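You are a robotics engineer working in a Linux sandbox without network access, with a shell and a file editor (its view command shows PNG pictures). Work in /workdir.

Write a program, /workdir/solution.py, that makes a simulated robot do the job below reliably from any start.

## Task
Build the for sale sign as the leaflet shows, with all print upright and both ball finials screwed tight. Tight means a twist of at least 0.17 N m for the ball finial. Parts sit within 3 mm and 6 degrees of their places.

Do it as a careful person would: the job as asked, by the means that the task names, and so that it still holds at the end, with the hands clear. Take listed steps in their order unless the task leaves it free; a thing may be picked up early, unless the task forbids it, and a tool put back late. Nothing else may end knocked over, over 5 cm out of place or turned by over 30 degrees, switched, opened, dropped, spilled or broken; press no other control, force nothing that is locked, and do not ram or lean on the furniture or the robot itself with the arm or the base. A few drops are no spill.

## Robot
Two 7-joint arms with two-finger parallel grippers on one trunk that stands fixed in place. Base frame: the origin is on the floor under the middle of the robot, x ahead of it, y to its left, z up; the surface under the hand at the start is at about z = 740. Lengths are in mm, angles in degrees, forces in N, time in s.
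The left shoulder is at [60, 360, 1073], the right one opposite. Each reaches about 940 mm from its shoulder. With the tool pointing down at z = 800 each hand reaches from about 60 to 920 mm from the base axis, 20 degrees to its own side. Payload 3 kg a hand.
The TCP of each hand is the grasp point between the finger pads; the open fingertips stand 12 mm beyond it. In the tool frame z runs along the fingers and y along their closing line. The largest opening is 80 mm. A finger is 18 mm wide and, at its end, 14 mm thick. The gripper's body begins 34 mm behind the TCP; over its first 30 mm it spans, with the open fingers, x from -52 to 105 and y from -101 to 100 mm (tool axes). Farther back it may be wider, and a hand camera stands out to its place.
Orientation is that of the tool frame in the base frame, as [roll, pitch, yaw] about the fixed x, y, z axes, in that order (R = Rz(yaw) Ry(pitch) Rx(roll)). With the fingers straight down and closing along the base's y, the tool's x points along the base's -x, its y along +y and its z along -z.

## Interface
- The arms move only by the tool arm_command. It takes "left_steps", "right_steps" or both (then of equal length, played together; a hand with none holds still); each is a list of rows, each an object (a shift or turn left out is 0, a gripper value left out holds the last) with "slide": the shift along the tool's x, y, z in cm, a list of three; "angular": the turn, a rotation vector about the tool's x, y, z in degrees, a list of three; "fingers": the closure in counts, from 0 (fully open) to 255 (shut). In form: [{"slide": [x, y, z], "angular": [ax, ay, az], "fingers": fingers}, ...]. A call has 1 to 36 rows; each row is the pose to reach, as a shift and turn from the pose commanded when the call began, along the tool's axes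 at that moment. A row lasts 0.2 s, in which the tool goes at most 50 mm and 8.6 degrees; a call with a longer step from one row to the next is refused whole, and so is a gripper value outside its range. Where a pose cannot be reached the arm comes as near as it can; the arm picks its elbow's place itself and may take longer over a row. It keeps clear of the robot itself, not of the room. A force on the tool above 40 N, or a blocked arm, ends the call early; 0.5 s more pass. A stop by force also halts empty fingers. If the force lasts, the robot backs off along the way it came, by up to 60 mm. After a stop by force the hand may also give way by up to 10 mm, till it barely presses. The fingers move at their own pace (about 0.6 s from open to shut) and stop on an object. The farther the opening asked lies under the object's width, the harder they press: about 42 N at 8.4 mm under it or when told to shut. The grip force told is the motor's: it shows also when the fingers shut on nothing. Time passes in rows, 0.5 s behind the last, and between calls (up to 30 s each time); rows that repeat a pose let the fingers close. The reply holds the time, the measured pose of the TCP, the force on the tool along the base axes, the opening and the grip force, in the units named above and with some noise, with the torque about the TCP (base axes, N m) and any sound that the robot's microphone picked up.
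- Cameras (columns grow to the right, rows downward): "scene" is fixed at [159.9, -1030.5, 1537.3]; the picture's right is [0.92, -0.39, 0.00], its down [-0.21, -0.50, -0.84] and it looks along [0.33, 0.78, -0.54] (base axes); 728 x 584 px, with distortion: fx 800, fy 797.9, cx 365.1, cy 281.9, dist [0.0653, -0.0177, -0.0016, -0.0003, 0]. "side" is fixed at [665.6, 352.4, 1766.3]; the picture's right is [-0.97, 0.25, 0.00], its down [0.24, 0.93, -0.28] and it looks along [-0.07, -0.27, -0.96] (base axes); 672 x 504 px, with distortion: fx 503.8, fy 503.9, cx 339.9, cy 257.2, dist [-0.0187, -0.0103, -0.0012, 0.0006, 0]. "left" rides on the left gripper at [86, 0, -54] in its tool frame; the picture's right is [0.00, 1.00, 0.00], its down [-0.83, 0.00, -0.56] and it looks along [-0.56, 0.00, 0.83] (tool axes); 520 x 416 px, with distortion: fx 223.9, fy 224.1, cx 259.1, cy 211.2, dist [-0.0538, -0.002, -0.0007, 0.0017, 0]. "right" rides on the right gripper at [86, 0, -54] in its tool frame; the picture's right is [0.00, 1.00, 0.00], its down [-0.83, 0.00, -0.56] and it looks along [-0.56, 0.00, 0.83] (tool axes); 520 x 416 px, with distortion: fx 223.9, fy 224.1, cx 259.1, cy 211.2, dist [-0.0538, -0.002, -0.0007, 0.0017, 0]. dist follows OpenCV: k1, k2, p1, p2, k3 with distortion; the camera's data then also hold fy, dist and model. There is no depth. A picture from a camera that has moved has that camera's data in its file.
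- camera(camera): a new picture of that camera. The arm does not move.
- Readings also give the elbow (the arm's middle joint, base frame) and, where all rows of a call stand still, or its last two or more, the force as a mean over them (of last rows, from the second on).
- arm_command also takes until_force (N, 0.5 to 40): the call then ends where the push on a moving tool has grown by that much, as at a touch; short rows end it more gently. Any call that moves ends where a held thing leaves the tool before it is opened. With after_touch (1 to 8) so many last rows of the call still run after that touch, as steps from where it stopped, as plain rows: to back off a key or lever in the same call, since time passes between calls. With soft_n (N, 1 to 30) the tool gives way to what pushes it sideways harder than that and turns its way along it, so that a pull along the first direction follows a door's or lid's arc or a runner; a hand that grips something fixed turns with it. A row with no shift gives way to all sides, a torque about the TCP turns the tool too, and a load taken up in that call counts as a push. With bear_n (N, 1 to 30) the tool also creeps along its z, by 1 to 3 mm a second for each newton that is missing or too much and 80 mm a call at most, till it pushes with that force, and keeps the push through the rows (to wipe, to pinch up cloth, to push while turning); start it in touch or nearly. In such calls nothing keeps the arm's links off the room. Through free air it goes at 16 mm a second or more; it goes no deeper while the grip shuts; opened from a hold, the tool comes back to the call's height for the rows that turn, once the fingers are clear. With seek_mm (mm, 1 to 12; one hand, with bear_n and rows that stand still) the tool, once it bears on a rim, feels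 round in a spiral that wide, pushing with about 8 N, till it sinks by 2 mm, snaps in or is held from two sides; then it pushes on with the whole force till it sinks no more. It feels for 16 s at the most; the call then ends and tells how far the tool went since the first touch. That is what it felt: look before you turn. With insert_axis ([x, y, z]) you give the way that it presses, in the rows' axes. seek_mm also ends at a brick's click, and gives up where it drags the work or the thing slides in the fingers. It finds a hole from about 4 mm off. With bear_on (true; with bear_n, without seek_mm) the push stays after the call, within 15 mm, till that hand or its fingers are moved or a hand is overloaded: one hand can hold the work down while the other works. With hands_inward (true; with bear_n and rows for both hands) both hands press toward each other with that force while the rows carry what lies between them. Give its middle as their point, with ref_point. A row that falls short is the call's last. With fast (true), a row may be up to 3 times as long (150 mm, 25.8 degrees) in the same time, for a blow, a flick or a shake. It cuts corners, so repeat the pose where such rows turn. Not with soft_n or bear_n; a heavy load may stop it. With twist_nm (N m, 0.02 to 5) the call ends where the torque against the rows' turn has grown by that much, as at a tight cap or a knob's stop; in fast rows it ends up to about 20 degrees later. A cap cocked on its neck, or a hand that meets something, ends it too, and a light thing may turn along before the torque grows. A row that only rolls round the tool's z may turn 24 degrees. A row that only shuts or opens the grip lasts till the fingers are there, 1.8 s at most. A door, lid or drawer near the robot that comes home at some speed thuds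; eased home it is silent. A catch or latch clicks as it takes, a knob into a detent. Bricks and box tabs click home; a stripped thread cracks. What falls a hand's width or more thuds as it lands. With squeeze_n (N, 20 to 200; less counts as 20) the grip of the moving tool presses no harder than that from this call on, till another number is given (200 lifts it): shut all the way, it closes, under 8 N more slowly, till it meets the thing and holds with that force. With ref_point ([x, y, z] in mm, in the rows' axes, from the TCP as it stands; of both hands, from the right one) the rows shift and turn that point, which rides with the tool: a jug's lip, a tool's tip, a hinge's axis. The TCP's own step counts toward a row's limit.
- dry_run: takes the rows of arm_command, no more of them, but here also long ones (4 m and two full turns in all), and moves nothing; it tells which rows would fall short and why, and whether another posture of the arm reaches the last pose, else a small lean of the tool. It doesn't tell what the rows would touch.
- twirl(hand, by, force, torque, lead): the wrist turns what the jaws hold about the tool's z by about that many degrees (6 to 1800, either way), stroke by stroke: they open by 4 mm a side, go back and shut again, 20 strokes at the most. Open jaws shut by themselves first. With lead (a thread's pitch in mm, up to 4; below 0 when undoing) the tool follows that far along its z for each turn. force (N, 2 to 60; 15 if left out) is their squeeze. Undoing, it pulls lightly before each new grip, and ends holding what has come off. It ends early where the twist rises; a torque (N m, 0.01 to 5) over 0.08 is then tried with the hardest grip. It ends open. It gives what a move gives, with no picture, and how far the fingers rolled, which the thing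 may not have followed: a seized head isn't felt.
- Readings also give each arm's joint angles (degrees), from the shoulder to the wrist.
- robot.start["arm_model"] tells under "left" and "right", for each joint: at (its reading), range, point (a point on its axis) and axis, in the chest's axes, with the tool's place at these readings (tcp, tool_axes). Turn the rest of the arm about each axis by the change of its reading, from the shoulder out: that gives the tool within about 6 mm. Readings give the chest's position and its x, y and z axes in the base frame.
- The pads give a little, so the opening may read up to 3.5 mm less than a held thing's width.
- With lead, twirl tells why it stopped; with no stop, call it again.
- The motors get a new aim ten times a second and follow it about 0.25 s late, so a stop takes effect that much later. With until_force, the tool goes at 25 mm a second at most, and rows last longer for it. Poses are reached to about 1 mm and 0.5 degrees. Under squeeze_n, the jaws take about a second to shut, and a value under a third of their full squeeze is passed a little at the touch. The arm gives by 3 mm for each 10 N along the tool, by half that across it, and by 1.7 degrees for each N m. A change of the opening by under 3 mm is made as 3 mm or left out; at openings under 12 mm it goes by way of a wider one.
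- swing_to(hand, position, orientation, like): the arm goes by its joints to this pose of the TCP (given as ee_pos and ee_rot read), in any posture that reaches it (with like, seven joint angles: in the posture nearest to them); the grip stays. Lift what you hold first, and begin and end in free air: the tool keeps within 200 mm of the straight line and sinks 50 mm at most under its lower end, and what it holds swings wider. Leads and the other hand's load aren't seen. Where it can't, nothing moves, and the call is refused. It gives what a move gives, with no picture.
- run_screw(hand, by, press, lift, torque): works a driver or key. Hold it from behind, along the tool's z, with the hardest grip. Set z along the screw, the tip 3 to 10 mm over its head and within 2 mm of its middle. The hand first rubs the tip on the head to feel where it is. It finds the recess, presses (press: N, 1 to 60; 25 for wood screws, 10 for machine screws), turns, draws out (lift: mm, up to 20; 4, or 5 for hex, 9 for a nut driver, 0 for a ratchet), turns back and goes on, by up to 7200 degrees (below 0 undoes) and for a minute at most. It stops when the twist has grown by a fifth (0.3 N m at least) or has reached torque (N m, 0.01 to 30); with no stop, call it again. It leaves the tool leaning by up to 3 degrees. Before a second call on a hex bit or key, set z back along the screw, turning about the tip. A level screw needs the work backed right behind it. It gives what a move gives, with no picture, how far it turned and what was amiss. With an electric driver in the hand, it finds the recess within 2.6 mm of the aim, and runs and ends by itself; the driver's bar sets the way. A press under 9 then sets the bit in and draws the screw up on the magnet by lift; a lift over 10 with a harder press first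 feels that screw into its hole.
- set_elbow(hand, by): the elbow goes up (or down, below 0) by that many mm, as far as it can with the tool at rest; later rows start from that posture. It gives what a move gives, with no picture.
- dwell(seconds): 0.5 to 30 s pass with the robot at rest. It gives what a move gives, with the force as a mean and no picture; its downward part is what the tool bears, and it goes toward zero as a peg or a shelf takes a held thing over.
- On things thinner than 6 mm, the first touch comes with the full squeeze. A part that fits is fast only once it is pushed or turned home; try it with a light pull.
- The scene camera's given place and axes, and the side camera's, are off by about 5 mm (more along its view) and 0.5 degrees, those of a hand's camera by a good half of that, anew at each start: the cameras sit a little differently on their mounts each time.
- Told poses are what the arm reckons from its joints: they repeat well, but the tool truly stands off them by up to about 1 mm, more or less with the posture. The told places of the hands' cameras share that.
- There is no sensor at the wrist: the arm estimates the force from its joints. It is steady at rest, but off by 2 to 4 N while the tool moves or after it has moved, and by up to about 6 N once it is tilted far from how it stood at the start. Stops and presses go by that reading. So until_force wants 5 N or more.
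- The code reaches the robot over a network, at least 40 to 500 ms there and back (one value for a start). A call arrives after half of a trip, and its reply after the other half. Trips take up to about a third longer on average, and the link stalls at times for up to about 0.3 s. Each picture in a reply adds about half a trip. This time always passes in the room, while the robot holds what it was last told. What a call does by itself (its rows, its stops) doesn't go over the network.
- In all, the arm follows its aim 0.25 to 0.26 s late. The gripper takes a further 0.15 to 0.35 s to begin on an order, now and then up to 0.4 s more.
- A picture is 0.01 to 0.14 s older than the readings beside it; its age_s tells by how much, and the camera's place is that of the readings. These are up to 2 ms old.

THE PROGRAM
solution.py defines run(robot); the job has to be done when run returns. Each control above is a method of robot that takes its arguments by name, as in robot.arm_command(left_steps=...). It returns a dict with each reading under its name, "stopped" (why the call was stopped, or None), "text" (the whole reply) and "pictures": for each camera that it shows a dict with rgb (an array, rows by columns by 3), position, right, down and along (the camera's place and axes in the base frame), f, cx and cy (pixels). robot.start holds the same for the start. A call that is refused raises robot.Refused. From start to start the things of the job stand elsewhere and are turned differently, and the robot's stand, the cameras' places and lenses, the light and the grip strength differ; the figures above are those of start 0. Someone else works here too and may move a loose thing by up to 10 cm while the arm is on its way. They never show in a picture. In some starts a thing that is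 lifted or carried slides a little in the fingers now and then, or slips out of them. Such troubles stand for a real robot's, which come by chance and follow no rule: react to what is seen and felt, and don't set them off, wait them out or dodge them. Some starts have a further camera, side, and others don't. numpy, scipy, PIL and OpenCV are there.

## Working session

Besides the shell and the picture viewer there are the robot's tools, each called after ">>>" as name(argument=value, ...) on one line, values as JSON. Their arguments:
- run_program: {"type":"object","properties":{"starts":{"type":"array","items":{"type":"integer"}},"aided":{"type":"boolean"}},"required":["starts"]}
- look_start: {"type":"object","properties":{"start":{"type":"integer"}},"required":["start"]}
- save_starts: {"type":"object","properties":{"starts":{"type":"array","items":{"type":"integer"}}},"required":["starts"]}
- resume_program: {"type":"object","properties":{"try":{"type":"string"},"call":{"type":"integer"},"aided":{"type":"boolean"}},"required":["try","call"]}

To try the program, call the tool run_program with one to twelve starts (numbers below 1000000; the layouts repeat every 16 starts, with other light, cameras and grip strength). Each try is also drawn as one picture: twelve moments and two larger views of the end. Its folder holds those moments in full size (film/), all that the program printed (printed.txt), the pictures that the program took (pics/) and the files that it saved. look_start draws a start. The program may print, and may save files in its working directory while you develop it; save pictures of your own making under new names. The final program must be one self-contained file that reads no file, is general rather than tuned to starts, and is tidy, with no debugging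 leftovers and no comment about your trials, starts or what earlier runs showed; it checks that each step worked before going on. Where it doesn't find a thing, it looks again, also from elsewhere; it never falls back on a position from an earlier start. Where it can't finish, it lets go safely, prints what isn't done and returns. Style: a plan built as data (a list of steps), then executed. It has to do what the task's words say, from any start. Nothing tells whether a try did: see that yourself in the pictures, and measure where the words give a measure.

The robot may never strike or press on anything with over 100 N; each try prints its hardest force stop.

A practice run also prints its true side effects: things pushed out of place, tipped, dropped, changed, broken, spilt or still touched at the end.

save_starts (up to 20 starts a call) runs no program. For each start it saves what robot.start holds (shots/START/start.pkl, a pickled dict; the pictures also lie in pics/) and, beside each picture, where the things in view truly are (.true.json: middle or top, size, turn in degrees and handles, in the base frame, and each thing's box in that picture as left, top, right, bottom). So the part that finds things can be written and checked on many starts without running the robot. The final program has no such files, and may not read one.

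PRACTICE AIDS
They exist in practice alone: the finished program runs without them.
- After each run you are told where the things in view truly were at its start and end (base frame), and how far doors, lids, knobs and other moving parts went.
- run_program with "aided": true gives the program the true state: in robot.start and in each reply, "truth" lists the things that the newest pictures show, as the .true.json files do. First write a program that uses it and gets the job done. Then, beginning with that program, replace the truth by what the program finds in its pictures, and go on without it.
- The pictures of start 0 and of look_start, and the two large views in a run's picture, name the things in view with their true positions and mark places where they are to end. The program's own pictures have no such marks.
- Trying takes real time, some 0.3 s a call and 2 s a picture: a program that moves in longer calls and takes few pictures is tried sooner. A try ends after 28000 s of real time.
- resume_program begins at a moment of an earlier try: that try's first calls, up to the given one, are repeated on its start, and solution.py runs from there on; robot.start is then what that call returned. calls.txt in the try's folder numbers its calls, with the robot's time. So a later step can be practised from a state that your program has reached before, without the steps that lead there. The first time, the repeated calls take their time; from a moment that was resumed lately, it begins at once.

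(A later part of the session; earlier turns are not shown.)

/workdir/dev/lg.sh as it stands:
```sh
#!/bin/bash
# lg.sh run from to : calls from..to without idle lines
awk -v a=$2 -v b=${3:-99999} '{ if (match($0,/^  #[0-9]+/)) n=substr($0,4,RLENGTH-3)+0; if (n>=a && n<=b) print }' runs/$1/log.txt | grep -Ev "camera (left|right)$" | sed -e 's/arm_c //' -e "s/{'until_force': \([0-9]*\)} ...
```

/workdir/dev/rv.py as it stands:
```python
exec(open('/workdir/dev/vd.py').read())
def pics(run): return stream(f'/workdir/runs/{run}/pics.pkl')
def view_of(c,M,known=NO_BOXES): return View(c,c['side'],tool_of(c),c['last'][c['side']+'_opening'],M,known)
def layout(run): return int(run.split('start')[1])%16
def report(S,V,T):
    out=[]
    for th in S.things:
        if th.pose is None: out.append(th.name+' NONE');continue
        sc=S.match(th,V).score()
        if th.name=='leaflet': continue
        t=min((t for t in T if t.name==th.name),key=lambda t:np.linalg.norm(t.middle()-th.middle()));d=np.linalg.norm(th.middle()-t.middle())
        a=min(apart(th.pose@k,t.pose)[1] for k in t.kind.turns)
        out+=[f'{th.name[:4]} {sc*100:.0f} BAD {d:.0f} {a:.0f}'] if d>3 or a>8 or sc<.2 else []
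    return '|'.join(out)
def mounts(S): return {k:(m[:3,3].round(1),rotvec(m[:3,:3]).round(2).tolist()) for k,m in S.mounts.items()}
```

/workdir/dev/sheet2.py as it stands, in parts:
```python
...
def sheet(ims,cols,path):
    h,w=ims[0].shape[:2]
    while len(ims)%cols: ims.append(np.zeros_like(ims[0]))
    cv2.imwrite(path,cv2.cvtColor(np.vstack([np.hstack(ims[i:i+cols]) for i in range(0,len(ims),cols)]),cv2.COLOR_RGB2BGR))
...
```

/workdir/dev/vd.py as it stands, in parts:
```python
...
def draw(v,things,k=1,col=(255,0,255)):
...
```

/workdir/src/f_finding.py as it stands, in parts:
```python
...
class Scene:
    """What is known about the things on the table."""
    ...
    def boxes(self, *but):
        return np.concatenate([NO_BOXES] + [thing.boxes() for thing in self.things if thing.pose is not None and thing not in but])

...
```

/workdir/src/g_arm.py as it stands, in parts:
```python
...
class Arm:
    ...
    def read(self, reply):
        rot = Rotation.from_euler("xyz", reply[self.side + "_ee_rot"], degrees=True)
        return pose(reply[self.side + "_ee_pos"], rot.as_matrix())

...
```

```bash
cd /workdir && for s in 48 50 51 56 57 60; do echo == $s; grep -E "HELD|^LEG|^CLEAR|TROUBLE" runs/014_start$s/log.txt | sed -e 's/camera [a-z]* //' -e 's/TRUE.*dyaw [-0-9]* HELD/HELD/' -e 's/ TRUE.*//' -e 's/  */ /g' | cut -c1-100 | awk '/^LEG|^CLEAR/{printf "\n%s |",$2} /HELD/{printf " %s dz%s t%s;",$1,$(NF-4),$(NF-2)} /TROUBLE/{printf " !%s",$0}'; echo; done
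```

```text
== 48

holder | !TROUBLE the holder lies otherwise than it seemed
holder | #57 dz-0.1 t-0; #60 dz-145.5 t83;
== 50

post | #52 dz0.5 t0; #55 dz0.4 t0; #57 dz1.1 t-0; #59 dz-0.3 t-0;
post | #76 dz0.5 t-0; #79 dz0.1 t1; #81 dz0.4 t-0; #83 dz0.9 t-0;
strip | #103 dz-0.0 t-0; #106 dz0.1 t-0; #108 dz0.1 t-0;
strip | #123 dz0.0 t-0; #126 dz-0.3 t-0; #128 dz-0.2 t-0; #131 dz-0.6 t-0;
panel | #150 dz0.0 t-0; #153 dz0.6 t-0; #155 dz0.1 t-0; #158 dz0.2 t-0;
rail | #174 dz-0.0 t-0; #177 dz-0.2 t-0; #179 dz-0.3 t-0; #181 dz-0.3 t-0;
finial | #198 dz0.0 t2;
== 51

post | #51 dz0.5 t0;
== 56

post | !TROUBLE the post is not where it was
post | !TROUBLE the post is not where it was
post | !TROUBLE the post is not where it was
post | !TROUBLE the post is not where it was
post | !TROUBLE the post lies otherwise than it seemed
post | !TROUBLE the post is not where it was
post | !TROUBLE the post is not where it was
post | !TROUBLE the post is not where it was
post | !TROUBLE the post is not where it was
post | !TROUBLE the post is not where it was
post | #165 dz0.5 t-0; #168 dz-0.3 t-0; #170 dz-0.5 t-0; #172 dz-0.6 t-0; !TROUBLE the post does not go in #185 dz2.5 t3; #187 dz0.1 t3;
post | #206 dz0.5 t-0; #209 dz0.2 t-0; #211 dz-0.5 t-0; #213 dz-0.0 t-0;
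strip | #233 dz0.1 t-0; #236 dz-2.9 t2; #238 dz-3.6 t3;
strip | #252 dz0.0 t-0; #255 dz-0.2 t0; #257 dz0.2 t-0; #260 dz-0.0 t-0;
panel | #276 dz-0.0 t-0; #279 dz-322.0 t90;
== 57

post | #51 dz0.5 t-0; #54 dz0.2 t-0; #56 dz0.5 t-0; #58 dz-0.1 t-0;
post | #76 dz0.5 t1; #79 dz-0.2 t1; #81 dz-0.4 t1; #83 dz0.8 t1;
strip | #101 dz-0.1 t-0; #104 dz-0.3 t-0; #106 dz0.2 t-0;
strip | #120 dz0.0 t-0; #123 dz-0.5 t-0; #125 dz-0.6 t-0; #128 dz-0.6 t-0;
panel | #150 dz0.0 t0; #153 dz0.2 t-0; #155 dz0.1 t-0; #158 dz0.1 t-0; !TROUBLE the panel does not go in #171 dz1.0 t7; #174 dz1.2 t7;
rail | #196 dz-0.0 t-0; #199 dz0.2 t-0; !TROUBLE the left arm cannot swing to its place
== 60

post | #51 dz0.5 t1; #54 dz-0.1 t1; #56 dz0.7 t1; #58 dz-0.5 t1;
post | #74 dz0.5 t1; #77 dz0.6 t1; #79 dz0.3 t1; #81 dz-0.0 t1;
strip | #100 dz0.1 t-0; #103 dz0.7 t-0; #105 dz-0.4 t-0;
strip | !TROUBLE the strip lies otherwise than it seemed
strip | #125 dz0.1 t-0; #128 dz0.3 t-0; #130 dz-0.1 t-0; #133 dz-0.1 t-0;
panel | #152 dz-0.0 t-0; #155 dz-0.2 t-0; #157 dz-0.5 t-0; #160 dz-0.4 t-0; !TROUBLE the panel does not go in #174 dz1.0 t5; #177 dz0.7 t4;
rail | #200 dz0.0 t0; #203 dz-0.4 t-0; #205 dz0.1 t-0; #207 dz-0.4 t-0;
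finial | #226 dz0.0 t2; #229 dz-0.4 t2; #231 dz-0.1 t2; #234 dz-0.8 t3;
finial | #260 dz0.0 t2; #263 dz-0.1 t2; #265 dz-1.5 t2; #268 dz-1.2 t2;
plate | #297 dz1.0 t-0; #300 dz0.1 t-0; #302 dz1.0 t-0; #305 dz0.3 t-0;
orange | #324 dz-0.0 t-0; #327 dz0.1 t-0; #329 dz0.4 t1; #332 dz-0.3 t1; !TROUBLE the orange tile does not go in #345 dz0.7 t1; #348 dz0.9 t1; !TROUBLE the orange tile does not go in #362 dz0.8 t2; #365 dz0.6 t2; !TROUBLE the orange tile does not go in #379 dz1.4 t2; #382 dz0.8 t2; !TROUBLE the orange tile does not go in #395 dz1.5 t2; #398 dz0.7 t2; !TROUBLE the orange tile does not go in #411 dz1.7 t3; #414 dz1.3 t3; !TROUBLE the orange tile does not go in
```

```bash
cd /workdir && dev/lg.sh 014_start57 140 203; echo; dev/lg.sh 014_start60 152 185
```

```text
 #140 camera left TRUE strip [8.2 0.8 0. ] dtilt -0 dyaw 6
 confirm strip -0.1 s -0.13 0.58
LEG panel left 0 w 4.0 final True [ 0. 0. 82.] tilt [0, 0]
 #141 298s l n7 [629, -14, 1099.2] F [0, -1, -0.6] o 18.3 
 #142 301s swing l n0 [673, 185, 1100.0] F [0, -1, 2.4] o 18.3 
 #144 304s l n6 [674, 186, 898.0] F [-0, 0, 1.5] o 80.0 {'f': 80} 
 refine panel [ 0. -1.5 0. ] 0.0 s 0.8 0.99
 #146 305s l n1 [674, 186, 898.0] F [-0, 0, 1.5] o 28.1 {'f': 28} 
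 #147 306s l n2 [674, 184, 853.8] F [-0, -0, 1.4] o 28.1 
 #148 308s l n6 [674, 185, 828.8] F [-1, 0, 2.0] o 28.1 u8 
 #149 309s l n1 [674, 185, 828.8] F [-1, 0, 2.3] o 3.9 {'f': 0} 
 #150 camera left HELD panel tool[ 2. -0.5 -0. ] dz 0.0 dtilt 0 dyaw -0.3
 #151 310s l n4 [674, 185, 847.8] F [0, -0, -0.5] o 3.9 
 #152 313s l n8 [673, 185, 1100.6] F [-0, -1, 0.1] o 3.9 
 #153 camera left HELD panel tool[ 1.6 -0.9 -0.2] dz 0.2 dtilt -0 dyaw -0.4
 #154 315s swing l n0 [653, -85, 1099.7] F [0, -1, -0.4] o 3.9 
 #155 camera left HELD panel tool[ 1.1 -0.2 -0.1] dz 0.1 dtilt -0 dyaw 0.4
 base [0.3 1. ] -0.02 s 0.72 0.96
 #156 318s l n3 [656, -87, 1008.1] F [-0, 1, 0.1] o 3.9 
 #157 318s l n1 [657, -87, 996.7] F [-1, -0, 1.1] o 3.9 
 #158 camera left HELD panel tool[ 1.5 -0.1 -0.1] dz 0.1 dtilt -0 dyaw 0.4
 base [-0. -0.1] 0.05 s 0.75 0.92
 #159 320s l n3 [656, -87, 976.6] F [0, -1, 1.4] o 3.9 
 #160 321s l n21 [657, -87, 970.4] F [0, -0, 1.3] o 3.9 u6 @4: TOUCH
 left 91.6 of 93 slide 0.0 [-0.1 0. ]
 #161 324s l n2 [656, -93, 963.5] F [-0, -2, 3.5] o 3.9 {'bear_n': 8, 'seek_mm': 3} the left tool went since the first touch: [-0, -5, -5.9] | @2: it sank and bears again, or is held from two sides; the commanded pose is
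 #162 325s l n18 [656, -95, 962.0] F [0, -5, 1.1] o 3.9 u6 @3: TOUCH
 left 83.2 of 93 slide 0.0 [-1.1 -7.3]
 #163 330s l n2 [656, -100, 954.0] F [-1, -0, 3.0] o 3.9 {'bear_n': 8, 'seek_mm': 3} the left tool went since the first touch: [0, -4, -6.1] | @2: it sank and bears again, or is held from two sides; the commanded pose is
 #164 331s l n16 [656, -100, 954.0] F [-0, 0, 2.5] o 3.9 u6 @2: TOUCH
 left 75.2 of 93 slide 0.0 [ -0.4 -12.6]
 #165 339s l n2 [656, -99, 954.1] F [1, -2, 1.9] o 3.9 {'bear_n': 8, 'seek_mm': 3} the left tool went since the first touch: [-0, 0, 0.1] | @2: it sank and bears again, or is held from two sides; the commanded pose is no
 #166 340s l n16 [656, -100, 953.9] F [0, -2, 1.4] o 3.9 u6 @2: TOUCH
 left 75.1 of 93 slide 0.0 [ -0.8 -12.2]
 #167 346s l n2 [654, -100, 954.4] F [1, -2, 0.9] o 3.9 {'bear_n': 8, 'seek_mm': 3} the left tool went since the first touch: [-1, 0, 0.1] | @2: it sank and bears again, or is held from two sides; the commanded pose is n
 #168 348s l n3 [653, -99, 981.7] F [0, -0, 0.2] o 3.9 
TROUBLE the panel does not go in
 #169 349s l n4 [642, -90, 1099.1] F [-1, -1, -0.6] o 3.9 
 #170 350s swing l n0 [653, -84, 1099.8] F [-2, -1, 1.1] o 3.9 
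 #171 camera left HELD panel tool[ 5.6 -0.1 -1. ] dz 1.0 dtilt 7 dyaw -0.4
 base [-0.1 0.2] -0.09 s 0.74 0.96
 #172 351s l n3 [656, -87, 1009.3] F [0, -1, 0.1] o 3.9 
 #173 352s l n1 [656, -87, 997.6] F [0, -1, 0.1] o 3.9 
 #174 camera left HELD panel tool[ 5.8 -0. -1.2] dz 1.2 dtilt 7 dyaw 0.3
 base [-0. -0.2] 0.05 s 0.76 0.95
 #175 353s l n3 [656, -89, 980.3] F [-1, -5, 8.8] o 3.9 
 #176 355s l n21 [656, -91, 961.7] F [-0, -1, 0.5] o 3.9 u6 @6: TOUCH
 left 82.9 of 93 slide 0.0 [-0.6 -3.3]
 #177 363s l n2 [655, -102, 915.0] F [-0, 0, 1.0] o 3.9 {'bear_n': 8, 'seek_mm': 3} the left tool went since the first touch: [-0, -10, -41.6] | @2: it sank and bears again, or is held from two sides; the commanded pose 
 #178 365s l n8 [655, -104, 905.4] F [-1, -2, 1.0] o 3.9 u6 @5: TOUCH
 left 26.6 of 93 slide 0.0 [ -1.2 -16.2]
 #179 370s l n2 [656, -110, 881.3] F [-1, -3, 1.7] o 3.9 {'bear_n': 8, 'seek_mm': 3} the left tool went since the first touch: [0, -6, -22.8] | @2: it sank and bears again, or is held from two sides; the commanded pose i
 #180 371s l n2 [656, -110, 881.3] F [-1, -2, 1.3] o 3.9 u6 @2: TOUCH
 left 2.5 of 93 slide 0.0 [ -0.6 -22.7]
 #181 376s l n2 [650, -109, 875.5] F [0, -0, 1.0] o 3.9 {'bear_n': 8, 'seek_mm': 3} the left tool went since the first touch: [-5, 1, -5.7] | @2: it sank and bears again, or is held from two sides; the commanded pose is 
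 #182 377s l n1 [650, -109, 875.5] F [-0, -0, 0.6] o 3.9 u6 
 left -3.3 of 93 slide 0.0 [ -6.1 -21.7]
 #183 378s l n1 [650, -109, 875.6] F [0, -0, 0.3] o 17.9 {'f': 18} 
 #184 379s l n4 [651, -109, 905.3] F [-1, -1, 0.0] o 17.9 
 #185 380s l n2 [651, -109, 945.9] F [-0, -0, 0.1] o 17.9 
 #186 camera left TRUE panel [ -3.9 -26.1 2. ] dtilt 90 dyaw 58
 confirm panel -21.2 s 0.44 0.79
LEG rail left 1 w 26.0 final True [-0. 0. 16.] tilt [0, 0]
 #187 382s l n6 [616, -82, 1099.4] F [-2, -1, 0.8] o 17.9 
 #188 384s swing l n0 [404, -172, 1100.5] F [-0, -1, 0.9] o 17.9 
 #190 386s l n7 [405, -172, 826.2] F [-1, -1, 2.6] o 80.0 {'f': 80} 
 refine rail [ 0.1 -0.3 0. ] 0.1 s 0.98 0.82
 #192 388s l n1 [405, -172, 826.0] F [-1, -1, 2.2] o 49.9 {'f': 50} 
 #193 388s l n2 [405, -173, 781.4] F [-1, -0, 0.4] o 49.9 
 #194 390s l n6 [405, -172, 756.0] F [-0, -0, 2.1] o 49.9 u8 
 #195 392s l n1 [404, -172, 756.1] F [-0, -1, 2.2] o 25.4 {'f': 0} 
 #196 camera left HELD rail tool[ 0.8 -0. -0. ] dz -0.0 dtilt -0 dyaw 0.1
 #197 393s l n2 [405, -172, 761.8] F [-1, -1, 0.3] o 25.4 
 #198 395s l n9 [405, -173, 1099.9] F [-0, -1, -1.1] o 25.4 
 #199 camera left HELD rail tool[ 1. -0.6 -0.2] dz 0.2 dtilt -0 dyaw 0.1
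 #200 397s swing l n0 [537, -144, 1105.3] F [3, 1, 1.2] o 0.0 heard: thud | stopped (left hand): the held thing left the tool; the commanded pose is now the measured one
TROUBLE the left arm cannot swing to its place
 #201 398s swing l n0 [654, -85, 1099.6] F [-1, -1, 2.7] o 0.0 
 #202 402s swing l n0 [328, 599, 1100.4] F [-0, 0, 0.0] o 0.0 
 #203 404s swing r n0 [439, -420, 1110.5] F [-1, -0, 0.1] o 37.8 

 #152 camera left HELD panel tool[ 1.6 0.3 -0. ] dz -0.0 dtilt -0 dyaw 0.0
 #153 291s l n4 [710, 215, 848.1] F [-1, -0, -1.7] o 4.1 
 #154 293s l n8 [710, 214, 1100.4] F [-0, -0, -0.1] o 4.1 
 #155 camera left HELD panel tool[1.8 0. 0.2] dz -0.2 dtilt -0 dyaw 0.0
 #156 296s swing l n0 [681, -44, 1099.7] F [0, 0, -0.6] o 4.1 
 #157 camera left HELD panel tool[1.5 0.6 0.5] dz -0.5 dtilt -0 dyaw -0.3
 base [ 0.7 -1.3] -0.01 s 0.66 1.0
 #158 297s l n3 [680, -44, 1008.1] F [-0, 0, -0.1] o 4.1 
 #159 298s l n1 [682, -45, 996.6] F [-0, -0, -1.5] o 4.1 
 #160 camera left TRUE base [-1.7 1.5 0. ] dtilt -0 dyaw -0 HELD panel tool[1.6 0.3 0.4] dz -0.4 dtilt -0 dyaw -0.5
 base [-0.2 0.1] -0.01 s 0.67 0.95
 #161 299s l n3 [682, -45, 974.8] F [-0, 0, -0.3] o 4.1 
 #162 300s l n1 [681, -46, 974.8] F [-1, 0, -0.1] o 4.1 
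 #163 301s l n21 [681, -45, 970.1] F [-0, -0, -0.8] o 4.1 u6 @3: TOUCH
 left 91.9 of 93 slide 0.0 [-0.5 -0. ]
 #164 310s l n2 [674, -47, 962.4] F [-1, -1, -0.1] o 4.1 {'bear_n': 8, 'seek_mm': 3} the left tool went since the first touch: [-5, -0, -6.1] | @2: it sank and bears again, or is held from two sides; the commanded pose i
 #165 311s l n18 [675, -47, 962.4] F [-0, -1, 0.5] o 4.1 u6 @3: TOUCH
 left 84.2 of 93 slide 0.0 [-6.7 -2. ]
 #166 317s l n2 [674, -46, 961.9] F [0, 0, 0.3] o 4.1 {'bear_n': 8, 'seek_mm': 3} the left tool went since the first touch: [-0, 0, -0.5] | @2: it sank and bears again, or is held from two sides; the commanded pose is no
 #167 318s l n18 [674, -47, 961.9] F [1, 0, -0.2] o 4.1 u6 @2: TOUCH
 left 83.7 of 93 slide 0.0 [-7. -1.4]
 #168 325s l n2 [674, -46, 961.4] F [0, -0, 1.4] o 4.3 {'bear_n': 8, 'seek_mm': 3} the left tool went since the first touch: [-0, 0, -0.5] | @2: it sank and bears again, or is held from two sides; the commanded pose is n
 #169 326s l n18 [674, -46, 961.5] F [-0, -0, 1.0] o 4.3 u6 @3: TOUCH
 left 83.3 of 93 slide 0.0 [-7.5 -1.1]
 #170 331s l n2 [668, -47, 953.2] F [0, -0, 1.2] o 4.1 {'bear_n': 8, 'seek_mm': 3} the left tool went since the first touch: [-6, -0, -8.3] | @2: it sank and bears again, or is held from two sides; the commanded pose is 
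 #171 332s l n2 [667, -46, 972.3] F [-1, -0, -0.4] o 4.1 
TROUBLE the panel does not go in
 #172 334s l n5 [668, -47, 1099.2] F [-0, -0, -0.8] o 4.1 
 #173 336s swing l n0 [681, -45, 1100.2] F [-1, 0, -1.4] o 4.1 
 #174 camera left HELD panel tool[ 4.3 0.2 -1. ] dz 1.0 dtilt 5 dyaw -0.4
 base [0.2 0.2] -0.06 s 0.68 0.96
 #175 337s l n3 [681, -45, 1007.9] F [-0, -0, 0.2] o 4.1 
 #176 338s l n1 [681, -45, 996.5] F [0, -0, -0.7] o 4.1 
 #177 camera left HELD panel tool[ 4.9 0.4 -0.7] dz 0.7 dtilt 4 dyaw -0.4
 base [-0.2 -0.1] -0.0 s 0.69 0.95
 #178 339s l n3 [681, -47, 978.5] F [-2, -0, 5.2] o 4.1 
 #179 340s l n1 [681, -46, 978.3] F [-2, -3, 6.0] o 4.1 
 #180 342s l n21 [681, -45, 968.1] F [-0, 0, 0.0] o 4.1 u6 @4: TOUCH
 left 89.9 of 93 slide 0.0 [-0.2 0.3]
 #181 350s l n2 [666, -49, 917.4] F [-4, -1, 2.8] o 4.1 {'bear_n': 8, 'seek_mm': 3} the left tool went since the first touch: [-15, -4, -49.1]
 #182 352s l n9 [666, -50, 907.9] F [-3, -0, 3.0] o 4.1 u6 @5: TOUCH
 left 29.7 of 93 slide 0.0 [-15. -4.9]
 #183 369s l n2 [658, -48, 904.2] F [0, -1, 8.7] o 4.1 {'bear_n': 8, 'seek_mm': 3} the left tool went since the first touch: [-7, 1, -4.0]
 #184 370s l n6 [658, -47, 904.4] F [0, 0, 1.2] o 4.1 u6 @3: TOUCH
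 left 26.2 of 93 slide 0.0 [-22.8 -1.8]
 #185 380s l n2 [654, -44, 876.7] F [0, 0, 0.0] o 4.1 {'bear_n': 8, 'seek_mm': 3} the left tool went since the first touch: [-2, 3, -27.6] | @2: it sank and bears again, or is held from two sides; the commanded pose is n
```

```bash
cd /workdir && dev/lg.sh 014_start60 226 345;  dev/lg.sh 014_start56 42 62; dev/lg.sh 014_start56 165 195
```

```text
 #226 camera right HELD finial tool[-0.4 0.1 -0.3] dz 0.0 dtilt 2 dyaw 0.0
 #227 438s r n2 [546, -261, 761.7] F [-2, -0, -0.9] o 23.5 
 #228 440s r n9 [546, -261, 1100.3] F [-1, -0, -0.6] o 23.5 
 #229 camera right HELD finial tool[-0.4 -0.2 0.2] dz -0.4 dtilt 2 dyaw 0.0
 #230 447s swing r n0 [591, -73, 1100.2] F [-0, 1, -1.3] o 23.5 
 #231 camera right HELD finial tool[ 0.2 -0.8 -0.1] dz -0.1 dtilt 2 dyaw 0.0
 base [0. 0.] 0.0 s 0.0 0.0
 #232 448s r n4 [599, -70, 976.9] F [-1, 1, -0.6] o 23.5 
 #233 449s r n1 [599, -70, 950.9] F [-2, 0, -1.5] o 23.5 
 #234 camera right HELD finial tool[ 0.8 -0.7 0.3] dz -0.8 dtilt 3 dyaw 0.0
 base [-0.6 0.4] -0.07 s 0.56 1.0
 #235 450s r n3 [598, -69, 929.1] F [-1, 1, 0.3] o 23.5 
 #236 452s r n3 [598, -69, 921.8] F [-1, 1, 0.6] o 23.5 u6 @3: TOUCH
 left -0.3 of 3.5 slide 0.0 [-0.1 0.3]
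 #237 453s r n1 [598, -69, 921.8] F [-0, 1, 0.7] o 38.6 {'f': 38} 
 #238 455s r n4 [598, -69, 951.7] F [0, 0, -1.2] o 38.6 
 #239 456s r n2 [599, -69, 991.7] F [-0, -0, -1.3] o 38.6 
 confirm finial 0.2 s 0.28 0.51
 #241 457s r n4 [590, -74, 1100.8] F [-1, 1, -2.6] o 38.6 
 #242 460s swing r n0 [595, -68, 1100.6] F [-0, -0, -0.4] o 38.6 
 #243 462s r n4 [595, -68, 969.8] F [-0, 2, -0.7] o 44.6 {'f': 45} 
 #244 463s r n6 [595, -68, 924.3] F [-0, 1, 1.5] o 44.6 
 #245 529s twirl r n0 [595, -69, 920.8] F [-1, -1, -0.4] o 37.5 {'by': 1800, 'force': 20, 'torque': 0.25, 'lead': 1.25} fingers rolled: 1080.0 | strokes: 7
 #246 592s twirl r n0 [595, -68, 918.0] F [-1, -1, 0.4] o 37.5 {'by': 1800, 'force': 20, 'torque': 0.25, 'lead': 1.25} fingers rolled: 900.0 | strokes: 6
 #247 628s twirl r n0 [595, -68, 917.3] F [-1, 0, 0.1] o 37.3 {'by': 1800, 'force': 20, 'torque': 0.25, 'lead': 1.25} fingers rolled: 228.0 | strokes: 4 | stopped: the twist at the wrist rose to the torque asked for
 screwed [ 0.5 0.2 -7.2]
 #248 629s r n1 [595, -68, 917.3] F [-1, 0, 0.1] o 45.1 {'f': 45} 
 #249 631s r n5 [595, -68, 961.9] F [-1, 1, 0.7] o 45.1 
LEG finial left 8 w 24.0 final True [ 3.5 0. 17. ] tilt [45, -45]
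 #250 633s r n5 [595, -69, 1099.7] F [-1, 0, -0.5] o 45.1 
 #251 636s swing r n0 [329, -600, 1099.7] F [-0, -0, -0.3] o 45.1 
 #252 640s swing l n0 [463, 114, 1099.7] F [-0, -0, -0.8] o 39.4 
 #254 642s l n8 [462, 114, 825.1] F [0, 0, 0.5] o 79.4 {'f': 80} 
 refine finial [-0.8 -0.7 0. ] 0.1 s 0.74 0.66
 #256 644s l n1 [462, 114, 825.2] F [1, 0, 0.0] o 48.6 {'f': 48} 
 #257 644s l n2 [461, 113, 780.3] F [-0, -0, -0.1] o 48.6 
 #258 646s l n6 [461, 113, 755.3] F [-0, -0, 0.6] o 48.6 u8 
 #259 648s l n1 [461, 113, 755.2] F [-0, -0, 0.7] o 23.5 {'f': 0} 
 #260 camera left HELD finial tool[0.4 0.4 0.4] dz 0.0 dtilt 2 dyaw 0.0
 #261 649s l n2 [461, 114, 761.2] F [-0, -0, -1.0] o 23.5 
 #262 652s l n10 [461, 114, 1100.3] F [-0, -1, -2.1] o 23.5 
 #263 camera left HELD finial tool[ 0.5 -0.5 0.7] dz -0.1 dtilt 2 dyaw 0.0
 #264 656s swing l n0 [762, -21, 1100.2] F [-0, -0, 0.2] o 23.5 
 #265 camera left HELD finial tool[ 0.8 -0.3 1.3] dz -1.5 dtilt 2 dyaw 0.0
 base [0. 0.] 0.0 s 0.0 0.0
 #266 657s l n3 [762, -21, 991.6] F [-0, 0, -0.3] o 23.5 
 #267 658s l n1 [762, -21, 956.9] F [0, -1, -1.0] o 23.5 
 #268 camera left HELD finial tool[ 1. -0.6 0.6] dz -1.2 dtilt 2 dyaw 0.0
 base [0.5 2. ] -0.3 s 0.29 1.0
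 #269 659s l n3 [763, -19, 935.6] F [0, 0, -0.6] o 23.5 
 #270 660s l n1 [762, -20, 935.0] F [0, 0, -0.3] o 23.5 
 #271 662s l n3 [762, -20, 928.4] F [-0, -0, 0.3] o 23.5 u6 @3: TOUCH
 left 0.7 of 3.5 slide 0.0 [ 0.1 -0.8]
 #272 663s l n1 [762, -20, 928.4] F [-0, -0, 0.2] o 38.3 {'f': 38} 
 #273 664s l n4 [762, -20, 958.5] F [-1, -1, -0.1] o 38.3 
 #274 665s l n2 [762, -20, 998.4] F [0, 0, -1.6] o 38.3 
 #275 camera left TRUE base [-1. -1.8 0. ] dtilt -0 dyaw 0
 confirm finial 1.4 s 0.34 0.39
 #276 666s l n4 [762, -20, 1100.4] F [-0, -0, -0.5] o 38.3 
 #277 669s swing l n0 [329, 600, 1099.6] F [0, -0, 0.6] o 38.3 
 #278 673s swing r n0 [730, -37, 1100.7] F [0, -0, 1.6] o 45.1 
 #279 674s r n4 [765, -21, 970.8] F [-1, 0, 0.7] o 45.1 {'f': 45} 
 #280 676s r n6 [765, -21, 924.1] F [-0, 0, 1.3] o 45.1 
 #281 740s twirl r n0 [765, -22, 920.3] F [0, 1, 0.2] o 37.3 {'by': 1800, 'force': 20, 'torque': 0.25, 'lead': 1.25} fingers rolled: 1060.0 | strokes: 7
 #282 801s twirl r n0 [765, -23, 917.5] F [-0, -0, 1.6] o 37.0 {'by': 1800, 'force': 20, 'torque': 0.25, 'lead': 1.25} fingers rolled: 890.0 | strokes: 6
 #283 871s twirl r n0 [764, -22, 917.5] F [-0, 0, 0.5] o 36.5 {'by': 1800, 'force': 20, 'torque': 0.25, 'lead': 1.25} fingers rolled: 900.0 | strokes: 7
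 #284 906s twirl r n0 [764, -23, 917.4] F [-1, 0, 0.0] o 37.3 {'by': 1800, 'force': 20, 'torque': 0.25, 'lead': 1.25} fingers rolled: 174.0 | strokes: 4 | stopped: the twist at the wrist rose to the torque asked for
 screwed [-0.5 -1.7 -7.1]
 #285 907s r n1 [764, -23, 917.4] F [-1, 0, -0.1] o 45.1 {'f': 45} 
 #286 909s r n5 [764, -22, 962.0] F [-0, -0, 0.3] o 45.1 
LEG plate left 0 w 4.0 final True [ 0. 0. 33.] tilt [0, 0]
 #287 911s r n5 [731, -40, 1099.4] F [0, 1, -1.3] o 45.1 
 #288 914s swing r n0 [330, -600, 1100.0] F [0, 1, 1.0] o 45.1 
 #289 917s swing l n0 [591, 227, 1099.8] F [-0, 0, -1.0] o 38.3 
 #291 919s l n7 [591, 227, 849.3] F [-0, 0, 0.9] o 79.9 {'f': 80} 
 refine plate [ 0. -3.5 0. ] 0.2 s 0.91 0.97
 #293 921s l n1 [591, 227, 848.8] F [-1, 1, -0.1] o 27.8 {'f': 28} 
 #294 922s l n2 [591, 224, 804.0] F [-0, -0, 0.6] o 27.8 
 #295 924s l n6 [591, 223, 778.5] F [-0, -1, 1.4] o 27.8 u8 
 #296 925s l n1 [591, 223, 778.4] F [-1, -1, 1.3] o 4.1 {'f': 0} 
 #297 camera left HELD plate tool[ 3.7 0.5 -1. ] dz 1.0 dtilt -0 dyaw 0.2
 #298 927s l n4 [591, 224, 798.9] F [-0, -0, -0.8] o 4.1 
 #299 929s l n8 [590, 224, 1100.3] F [-0, -0, -0.2] o 4.1 
 #300 camera left HELD plate tool[ 3.8 -0.3 -0.1] dz 0.1 dtilt -0 dyaw 0.2
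 #301 932s swing l n0 [680, -44, 1100.4] F [-0, -0, 0.1] o 4.1 
 #302 camera left HELD plate tool[ 4.4 0.7 -1. ] dz 1.0 dtilt -0 dyaw 0.0
 base [ 0.4 -3.2] 0.26 s 0.55 0.93
 #303 933s l n3 [680, -44, 987.1] F [-0, -0, 0.9] o 4.1 
 #304 934s l n1 [680, -47, 960.1] F [-1, -1, -0.9] o 4.1 
 #305 camera left TRUE base [-1.5 1.4 0. ] dtilt -0 dyaw -0 HELD plate tool[ 4. -0.3 -0.3] dz 0.3 dtilt -0 dyaw 0.0
 base [0.1 0.2] -0.0 s 0.51 0.89
 #306 935s l n3 [680, -47, 939.5] F [-0, -0, 0.1] o 4.1 
 #307 936s l n1 [680, -46, 939.6] F [-0, -1, 0.2] o 4.1 
 #308 938s l n4 [680, -46, 934.1] F [-0, -1, -0.3] o 4.1 u6 @4: TOUCH
 left 6.7 of 8 slide 0.0 [0. 0.4]
 #309 955s l n2 [680, -46, 928.4] F [3, 4, 8.4] o 4.1 {'bear_n': 8, 'seek_mm': 3} the left tool went since the first touch: [-0, 0, -5.7]
 #310 956s l n1 [680, -46, 928.4] F [-0, 0, -0.4] o 4.1 u6 @1: TOUCH
 left 1.0 of 8 slide 0.0 [-0.4 0.8]
 #311 957s l n1 [680, -46, 928.4] F [-0, 0, -0.2] o 18.1 {'f': 18} 
 #312 958s l n4 [680, -46, 958.6] F [-0, -0, -0.9] o 18.1 
 #313 959s l n2 [680, -46, 998.6] F [-1, -0, -0.2] o 18.1 
 #314 camera left TRUE plate [5.1 2.8 4. ] dtilt 5 dyaw -0
 confirm plate -5.2 s 0.96 0.62
LEG orange tile left 3 w 42.0 final True [ 0. -0. 45.] tilt [0, 0]
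 #315 962s l n4 [680, -46, 1099.9] F [-0, -0, -0.2] o 18.1 
 #316 966s swing l n0 [532, 233, 1100.0] F [0, 0, -0.5] o 18.1 
 #318 968s l n7 [531, 233, 861.0] F [-1, -0, 0.7] o 79.9 {'f': 80} 
 refine orange tile [1.8 0. 0. ] 0.3 s 0.93 1.0
 #320 970s l n1 [531, 233, 861.0] F [-0, -0, -0.5] o 47.0 {'f': 47} 
 #321 971s l n2 [532, 233, 816.1] F [-1, -0, 1.1] o 47.0 
 #322 973s l n6 [533, 233, 790.9] F [-0, 1, 0.0] o 47.0 u8 
 #323 974s l n1 [533, 233, 790.9] F [-0, 1, 0.2] o 41.3 {'f': 0} 
 #324 camera left HELD orange tile tool[1.2 0.4 0. ] dz -0.0 dtilt -0 dyaw 0.0
 #325 976s l n4 [533, 233, 811.0] F [-1, -1, -0.5] o 41.3 
 #326 978s l n8 [533, 234, 1100.8] F [-0, -0, -0.4] o 41.3 
 #327 camera left HELD orange tile tool[ 1.4 -0.2 -0.1] dz 0.1 dtilt -0 dyaw 0.0
 #328 981s swing l n0 [687, 38, 1100.5] F [-0, 0, -1.3] o 41.3 
 #329 camera left HELD orange tile tool[ 1.5 0.5 -0.4] dz 0.4 dtilt 1 dyaw 0.6
 base [-0.3 0.7] 0.06 s 0.42 0.94
 #330 982s l n3 [686, 37, 999.2] F [0, -0, 1.2] o 41.3 
 #331 984s l n5 [687, 38, 834.2] F [-1, 0, 0.2] o 41.3 
 #332 camera left HELD orange tile tool[1.3 0.2 0.3] dz -0.3 dtilt 1 dyaw -0.4
 base [ 0.3 -0.5] -0.06 s 0.47 0.85
 #333 986s l n3 [687, 37, 812.8] F [-0, -1, -0.1] o 41.3 
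 #334 987s l n4 [687, 37, 812.7] F [0, -0, 0.3] o 41.3 u6 @2: TOUCH
 left 15.8 of 12 slide 0.0 [0.2 0.4]
 #335 1004s l n2 [691, 37, 812.7] F [-0, 1, 6.8] o 41.3 {'bear_n': 8, 'seek_mm': 3} the left tool went since the first touch: [3, 0, 0.1]
 #336 1005s l n4 [690, 37, 812.4] F [-0, -0, 0.6] o 41.3 u6 @2: TOUCH
 left 15.5 of 12 slide 0.0 [ 3.3 -0.4]
 #337 1022s l n2 [693, 36, 812.2] F [-0, 1, 7.5] o 41.3 {'bear_n': 8, 'seek_mm': 3} the left tool went since the first touch: [3, 0, 0.0]
 #338 1023s l n4 [693, 36, 812.2] F [0, -0, 0.6] o 41.3 u6 @2: TOUCH
 left 15.3 of 12 slide 0.0 [ 6. -1.1]
 #339 1040s l n2 [692, 33, 812.4] F [1, 0, 7.8] o 41.3 {'bear_n': 8, 'seek_mm': 3} the left tool went since the first touch: [-0, -2, 0.0]
 #340 1041s l n4 [691, 32, 812.1] F [-0, -0, 1.0] o 41.3 u6 @2: TOUCH
 left 15.2 of 12 slide 0.0 [ 4.6 -4.7]
 #341 1059s l n2 [690, 29, 812.2] F [1, -0, 7.3] o 41.3 {'bear_n': 8, 'seek_mm': 3} the left tool went since the first touch: [-0, -3, 0.0]
 #342 1059s l n1 [689, 30, 814.0] F [-0, -1, -0.8] o 41.3 
TROUBLE the orange tile does not go in
 #343 1062s l n8 [689, 32, 1100.2] F [0, -1, -1.7] o 41.3 
 #344 1063s swing l n0 [687, 38, 1100.2] F [-0, -1, 0.7] o 41.3 
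 #345 camera left HELD orange tile tool[ 2.6 -0.5 -0.7] dz 0.7 dtilt 1 dyaw 0.1
 base [-0. 0.5] -0.03 s 0.41 0.96
SURVEY missing [] {'left': (array([ 1, -1, 3.8]), [-0.26, 0.01, -0.16]), 'right': (array([-0, 1, -5.4]), [0.27, 0.11, 0.11])}
SITE [0. 0.] 0.0 []
LEG post right 1 w 24.0 final True [ 0. -0. 132.] tilt [0, 0]
 #43 122s r n3 [698, 39, 1100.0] F [-2, -0, -1.8] o 80.0 
 #44 127s swing r n0 [799, -322, 1107.4] F [-1, 1, -0.4] o 80.0 
 #45 camera right TRUE base [-0.8 -0.1 0. ] dtilt -0 dyaw -0
 #46 130s r n5 [818, -321, 951.8] F [-2, 0, -0.1] o 80.0 {'f': 80} 
 refine post [ 7.2 -1.3 -0. ] 2.9 s 0.03 0.65
 #48 132s r n5 [801, -322, 1099.5] F [-1, -0, 0.7] o 80.0 
 #49 135s swing r n0 [816, -374, 1089.9] F [-2, 0, 1.0] o 80.0 
 #51 139s swing r n0 [703, -261, 1090.0] F [-1, -1, 0.1] o 80.0 
 #53 144s swing r n0 [802, -261, 1064.2] F [-4, -0, 0.1] o 80.0 
 relocated stand [ 816.6 -261.7 754. ] [ 816.5 -262. 754. ]
TROUBLE the post is not where it was
LEG post right 1 w 24.0 final True [ 0. 0. 132.] tilt [0, 0]
 #55 147s r n3 [802, -261, 1113.5] F [-3, -0, -1.6] o 80.0 
 #56 152s swing r n0 [799, -322, 1107.9] F [-4, 2, 0.2] o 80.0 
 #58 154s r n5 [818, -321, 952.3] F [-3, -0, 2.0] o 80.0 {'f': 80} 
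 refine post [ 4. -3.3 -0. ] 2.2 s 0.14 0.56
 #60 157s r n5 [801, -322, 1099.6] F [-3, 0, 0.3] o 80.0 
 #61 160s swing r n0 [816, -374, 1089.7] F [-2, -1, 2.0] o 80.0 
 #165 camera right HELD post tool[ 2.9 0.5 -0.5] dz 0.5 dtilt -0 dyaw -0.5
 #166 370s r n5 [819, -321, 905.3] F [-2, -0, -1.0] o 23.8 
 #167 372s r n6 [798, -321, 1107.4] F [-1, -1, -1.1] o 23.8 
 #168 camera right HELD post tool[2.8 0.2 0.3] dz -0.3 dtilt -0 dyaw -0.5
 #169 376s swing r n0 [727, -44, 1107.6] F [-2, -2, -1.3] o 23.8 
 #170 camera right HELD post tool[2.3 0.6 0.5] dz -0.5 dtilt -0 dyaw -0.2
 base [0.8 0.2] 0.16 s 0.64 0.99
 #171 378s r n1 [732, -42, 1070.7] F [-3, -0, -2.6] o 23.8 
 #172 camera right HELD post tool[2.4 0.7 0.6] dz -0.6 dtilt -0 dyaw -0.7
 base [-0.3 0. ] -0.05 s 0.66 0.97
 #173 380s r n3 [732, -43, 1049.2] F [-3, -0, -1.1] o 23.8 
 #174 381s r n34 [732, -43, 1045.5] F [-1, -0, -0.6] o 23.8 u6 @3: TOUCH
 left 157.9 of 158 slide 0.0 [0.2 0.3]
 #175 399s r n2 [733, -46, 1045.0] F [-2, 2, 5.6] o 23.8 {'bear_n': 8, 'seek_mm': 3} the right tool went since the first touch: [0, -3, -0.6]
 #176 400s r n33 [732, -46, 1044.9] F [-4, 0, -1.7] o 23.8 u6 @3: TOUCH
 left 157.3 of 158 slide 0.0 [-0.3 -3.4]
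 #177 418s r n2 [732, -50, 1044.5] F [-1, 2, 6.6] o 23.8 {'bear_n': 8, 'seek_mm': 3} the right tool went since the first touch: [0, -3, -0.6]
 #178 419s r n32 [732, -51, 1044.5] F [-2, 1, 1.4] o 23.8 u6 @2: TOUCH
 left 156.9 of 158 slide 0.0 [ 0.2 -7.8]
 #179 436s r n2 [733, -48, 1044.0] F [-6, 0, 6.2] o 23.8 {'bear_n': 8, 'seek_mm': 3} the right tool went since the first touch: [1, 2, -0.4]
 #180 438s r n32 [733, -48, 1043.9] F [-3, 1, 0.7] o 23.8 u6 @2: TOUCH
 left 156.3 of 158 slide 0.0 [ 1.3 -4.9]
 #181 455s r n2 [733, -51, 1043.2] F [-1, 1, 6.5] o 23.8 {'bear_n': 8, 'seek_mm': 3} the right tool went since the first touch: [-0, -3, -0.7]
 #182 456s r n2 [733, -52, 1049.6] F [-1, -0, -3.2] o 23.8 
TROUBLE the post does not go in
 #183 458s r n3 [731, -52, 1107.6] F [-2, -0, -3.3] o 23.8 
 #184 463s swing r n0 [728, -44, 1107.6] F [-3, -0, -1.6] o 23.8 
 #185 camera right HELD post tool[-0.2 -0.1 -2.5] dz 2.5 dtilt 3 dyaw 0.2
 base [-0.1 -0.5] -0.05 s 0.8 0.95
 #186 464s r n1 [731, -43, 1072.0] F [-1, -1, -1.5] o 23.8 
 #187 camera right HELD post tool[-0.2 -0.3 -0.1] dz 0.1 dtilt 3 dyaw -0.3
 base [0.1 0.1] -0.01 s 0.8 0.94
 #188 466s r n3 [731, -44, 1049.6] F [-1, -0, -1.0] o 23.8 
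 #189 467s r n1 [732, -42, 1049.4] F [-1, -0, -1.2] o 23.8 
 #190 469s r n34 [732, -42, 1043.4] F [-1, -0, -0.6] o 23.8 u6 @4: TOUCH
 left 155.8 of 158 slide 0.0 [-0.1 0.8]
 #191 483s r n2 [732, -42, 962.9] F [-1, -1, -0.8] o 23.8 {'bear_n': 8, 'seek_mm': 3} the right tool went since the first touch: [0, 0, -80.4]
 #192 487s r n16 [733, -43, 885.2] F [-1, -0, 1.0] o 23.8 u6 @16: TOUCH
 left -2.4 of 158 slide 0.0 [1.2 0.6]
 #193 489s r n1 [732, -42, 885.4] F [-1, 0, -0.4] o 37.8 {'f': 38} 
 #194 490s r n4 [732, -42, 915.1] F [-2, 0, -0.8] o 37.8 
 #195 491s r n2 [731, -43, 955.7] F [-2, 0, -2.6] o 37.8 
```

```bash
cd /workdir && cat >> dev/rv.py <<'E'
def at_call(P,n): return next(c for c in P if c['n']==n)
def scene_of(c):
    S=Scene();S.mounts.update(c['mounts'])
    for t,(name,p,fitted,held) in zip(S.things,c['belief']): t.pose,t.fitted=p,fitted
    return S
def show(items,path='/workdir/tmp/s.png',cols=3,boxes=True):
    ims=[];cache={}
    for run,n in items:
        c=at_call(cache.setdefault(run,None) or cache.__setitem__(run,pics(run)) or cache[run],n);S=scene_of(c);v=view_of(c,S.mounts)
        im=draw(v,S.boxes()) if boxes else c['rgb'].copy();cv2.putText(im,f'{run[4:]} #{n}',(4,14),0,.5,(255,255,255));ims.append(im)
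    sheet(ims,cols,path)
E
cat > /tmp/a.py <<'E'
exec(open('/workdir/dev/rv.py').read())
show([('014_start56',47),('014_start56',45),('014_start56',172),('014_start57',131),('014_start57',128),('014_start57',140),('014_start60',160),('014_start60',292),('014_start60',305)],boxes=False)
E
python3 /tmp/a.py 2>&1 | tail -3; grep -n "camera" runs/014_start57/log.txt | sed -n 28,36p | cut -c1-150
```

```text
  File "<string>", line 24, in show
  File "<string>", line 16, in at_call
StopIteration
87:  #76 camera right HELD post tool[ 1.5 -1.4 -0.5] dz 0.5 dtilt 1 dyaw 0.4
90:  #79 camera right HELD post tool[ 1.8 -1.1  0.2] dz -0.2 dtilt 1 dyaw 0.3
92:  #81 camera right HELD post tool[ 0.6 -1.3  0.4] dz -0.4 dtilt 1 dyaw 0.5
95:  #83 camera right HELD post tool[ 1.  -1.6 -0.8] dz 0.8 dtilt 1 dyaw 0.5
104:  #90 camera right
110:  #94 camera left
112:  #96 camera left
118:  #101 camera left HELD strip tool[1.4 0.9 1.6] dz -0.1 dtilt -0 dyaw -0.3
121:  #104 camera left HELD strip tool[ 0.9 -0.5  1.3] dz -0.3 dtilt -0 dyaw 0.6
```

```bash
cd /workdir && dev/lg.sh 014_start57 118 139 | cut -c1-200; sed -i "s/def at_call(P,n): return next(c for c in P if c\['n'\]==n)/def at_call(P,n): return next(c for c in P if c['n']>=n)/" dev/rv.py; python3 /tmp/a.py 2>&1 | tail -3
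```

```text
 #118 227s l n6 [509, 408, 770.8] F [-1, -0, 1.3] o 28.1 u8 
 #119 228s l n1 [509, 408, 770.9] F [-1, -1, 1.3] o 3.1 {'f': 0} 
 #120 camera left HELD strip tool[4.9 0.7 2. ] dz 0.0 dtilt -0 dyaw -0.2
 #121 230s l n2 [509, 408, 777.0] F [-1, -0, 0.2] o 3.1 
 #122 233s l n9 [508, 408, 1099.4] F [2, -0, 0.7] o 3.1 
 #123 camera left HELD strip tool[4.2 0.8 2.3] dz -0.5 dtilt -0 dyaw -0.3
 #124 236s swing l n0 [642, -19, 1099.7] F [-0, 0, 2.7] o 3.1 
 #125 camera left HELD strip tool[ 4.5 -0.4 2.5] dz -0.6 dtilt -0 dyaw 0.4
 base [0.3 1.1] -0.17 s 0.71 0.98
 #126 237s l n4 [658, -29, 957.0] F [-2, -0, 2.3] o 3.1 
 #127 238s l n1 [658, -28, 944.6] F [-1, 0, 2.5] o 3.1 
 #128 camera left HELD strip tool[4.9 0.3 2.7] dz -0.6 dtilt -0 dyaw 0.3
 base [ 0. -0.8] 0.09 s 0.79 0.99
 #129 240s l n3 [657, -29, 924.8] F [-0, -3, 2.0] o 3.1 
 #130 241s l n20 [657, -29, 920.1] F [-0, -2, 3.1] o 3.1 u6 @3: TOUCH
 left 125.2 of 125 slide 30.1 [-0.4 -0.2]
 #131 258s l n2 [657, -30, 919.4] F [-0, 1, 7.5] o 3.1 {'bear_n': 8, 'seek_mm': 3} the left tool went since the first touch: [-0, -1, -0.7]
 #132 260s l n19 [658, -31, 918.9] F [0, -0, -0.3] o 3.1 u6 @3: TOUCH
 left 124.0 of 125 slide 30.1 [-0.2 -1.9]
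 #133 277s l n2 [662, -34, 917.0] F [-1, 1, 7.9] o 3.5 {'bear_n': 8, 'seek_mm': 3} the left tool went since the first touch: [4, -2, -1.2]
 #134 278s l n19 [662, -33, 917.0] F [-1, -0, 1.2] o 3.5 u6 @2: TOUCH
 left 122.1 of 125 slide 30.1 [ 4.4 -4.4]
 #135 290s l n2 [660, -35, 836.6] F [0, -1, 0.6] o 3.5 {'bear_n': 8, 'seek_mm': 3} the left tool went since the first touch: [-1, -0, -80.0]
 #136 291s l n3 [660, -35, 825.3] F [-0, -1, 0.8] o 3.5 u6 
 left 30.4 of 125 slide 30.1 [ 2.6 -6.6]
 #137 292s l n1 [660, -35, 825.3] F [0, -1, 1.0] o 18.3 {'f': 18} 
 #138 294s l n4 [661, -35, 854.1] F [-0, -1, 1.0] o 18.3 
 #139 295s l n2 [661, -35, 894.3] F [-1, -1, 0.5] o 18.3 
```

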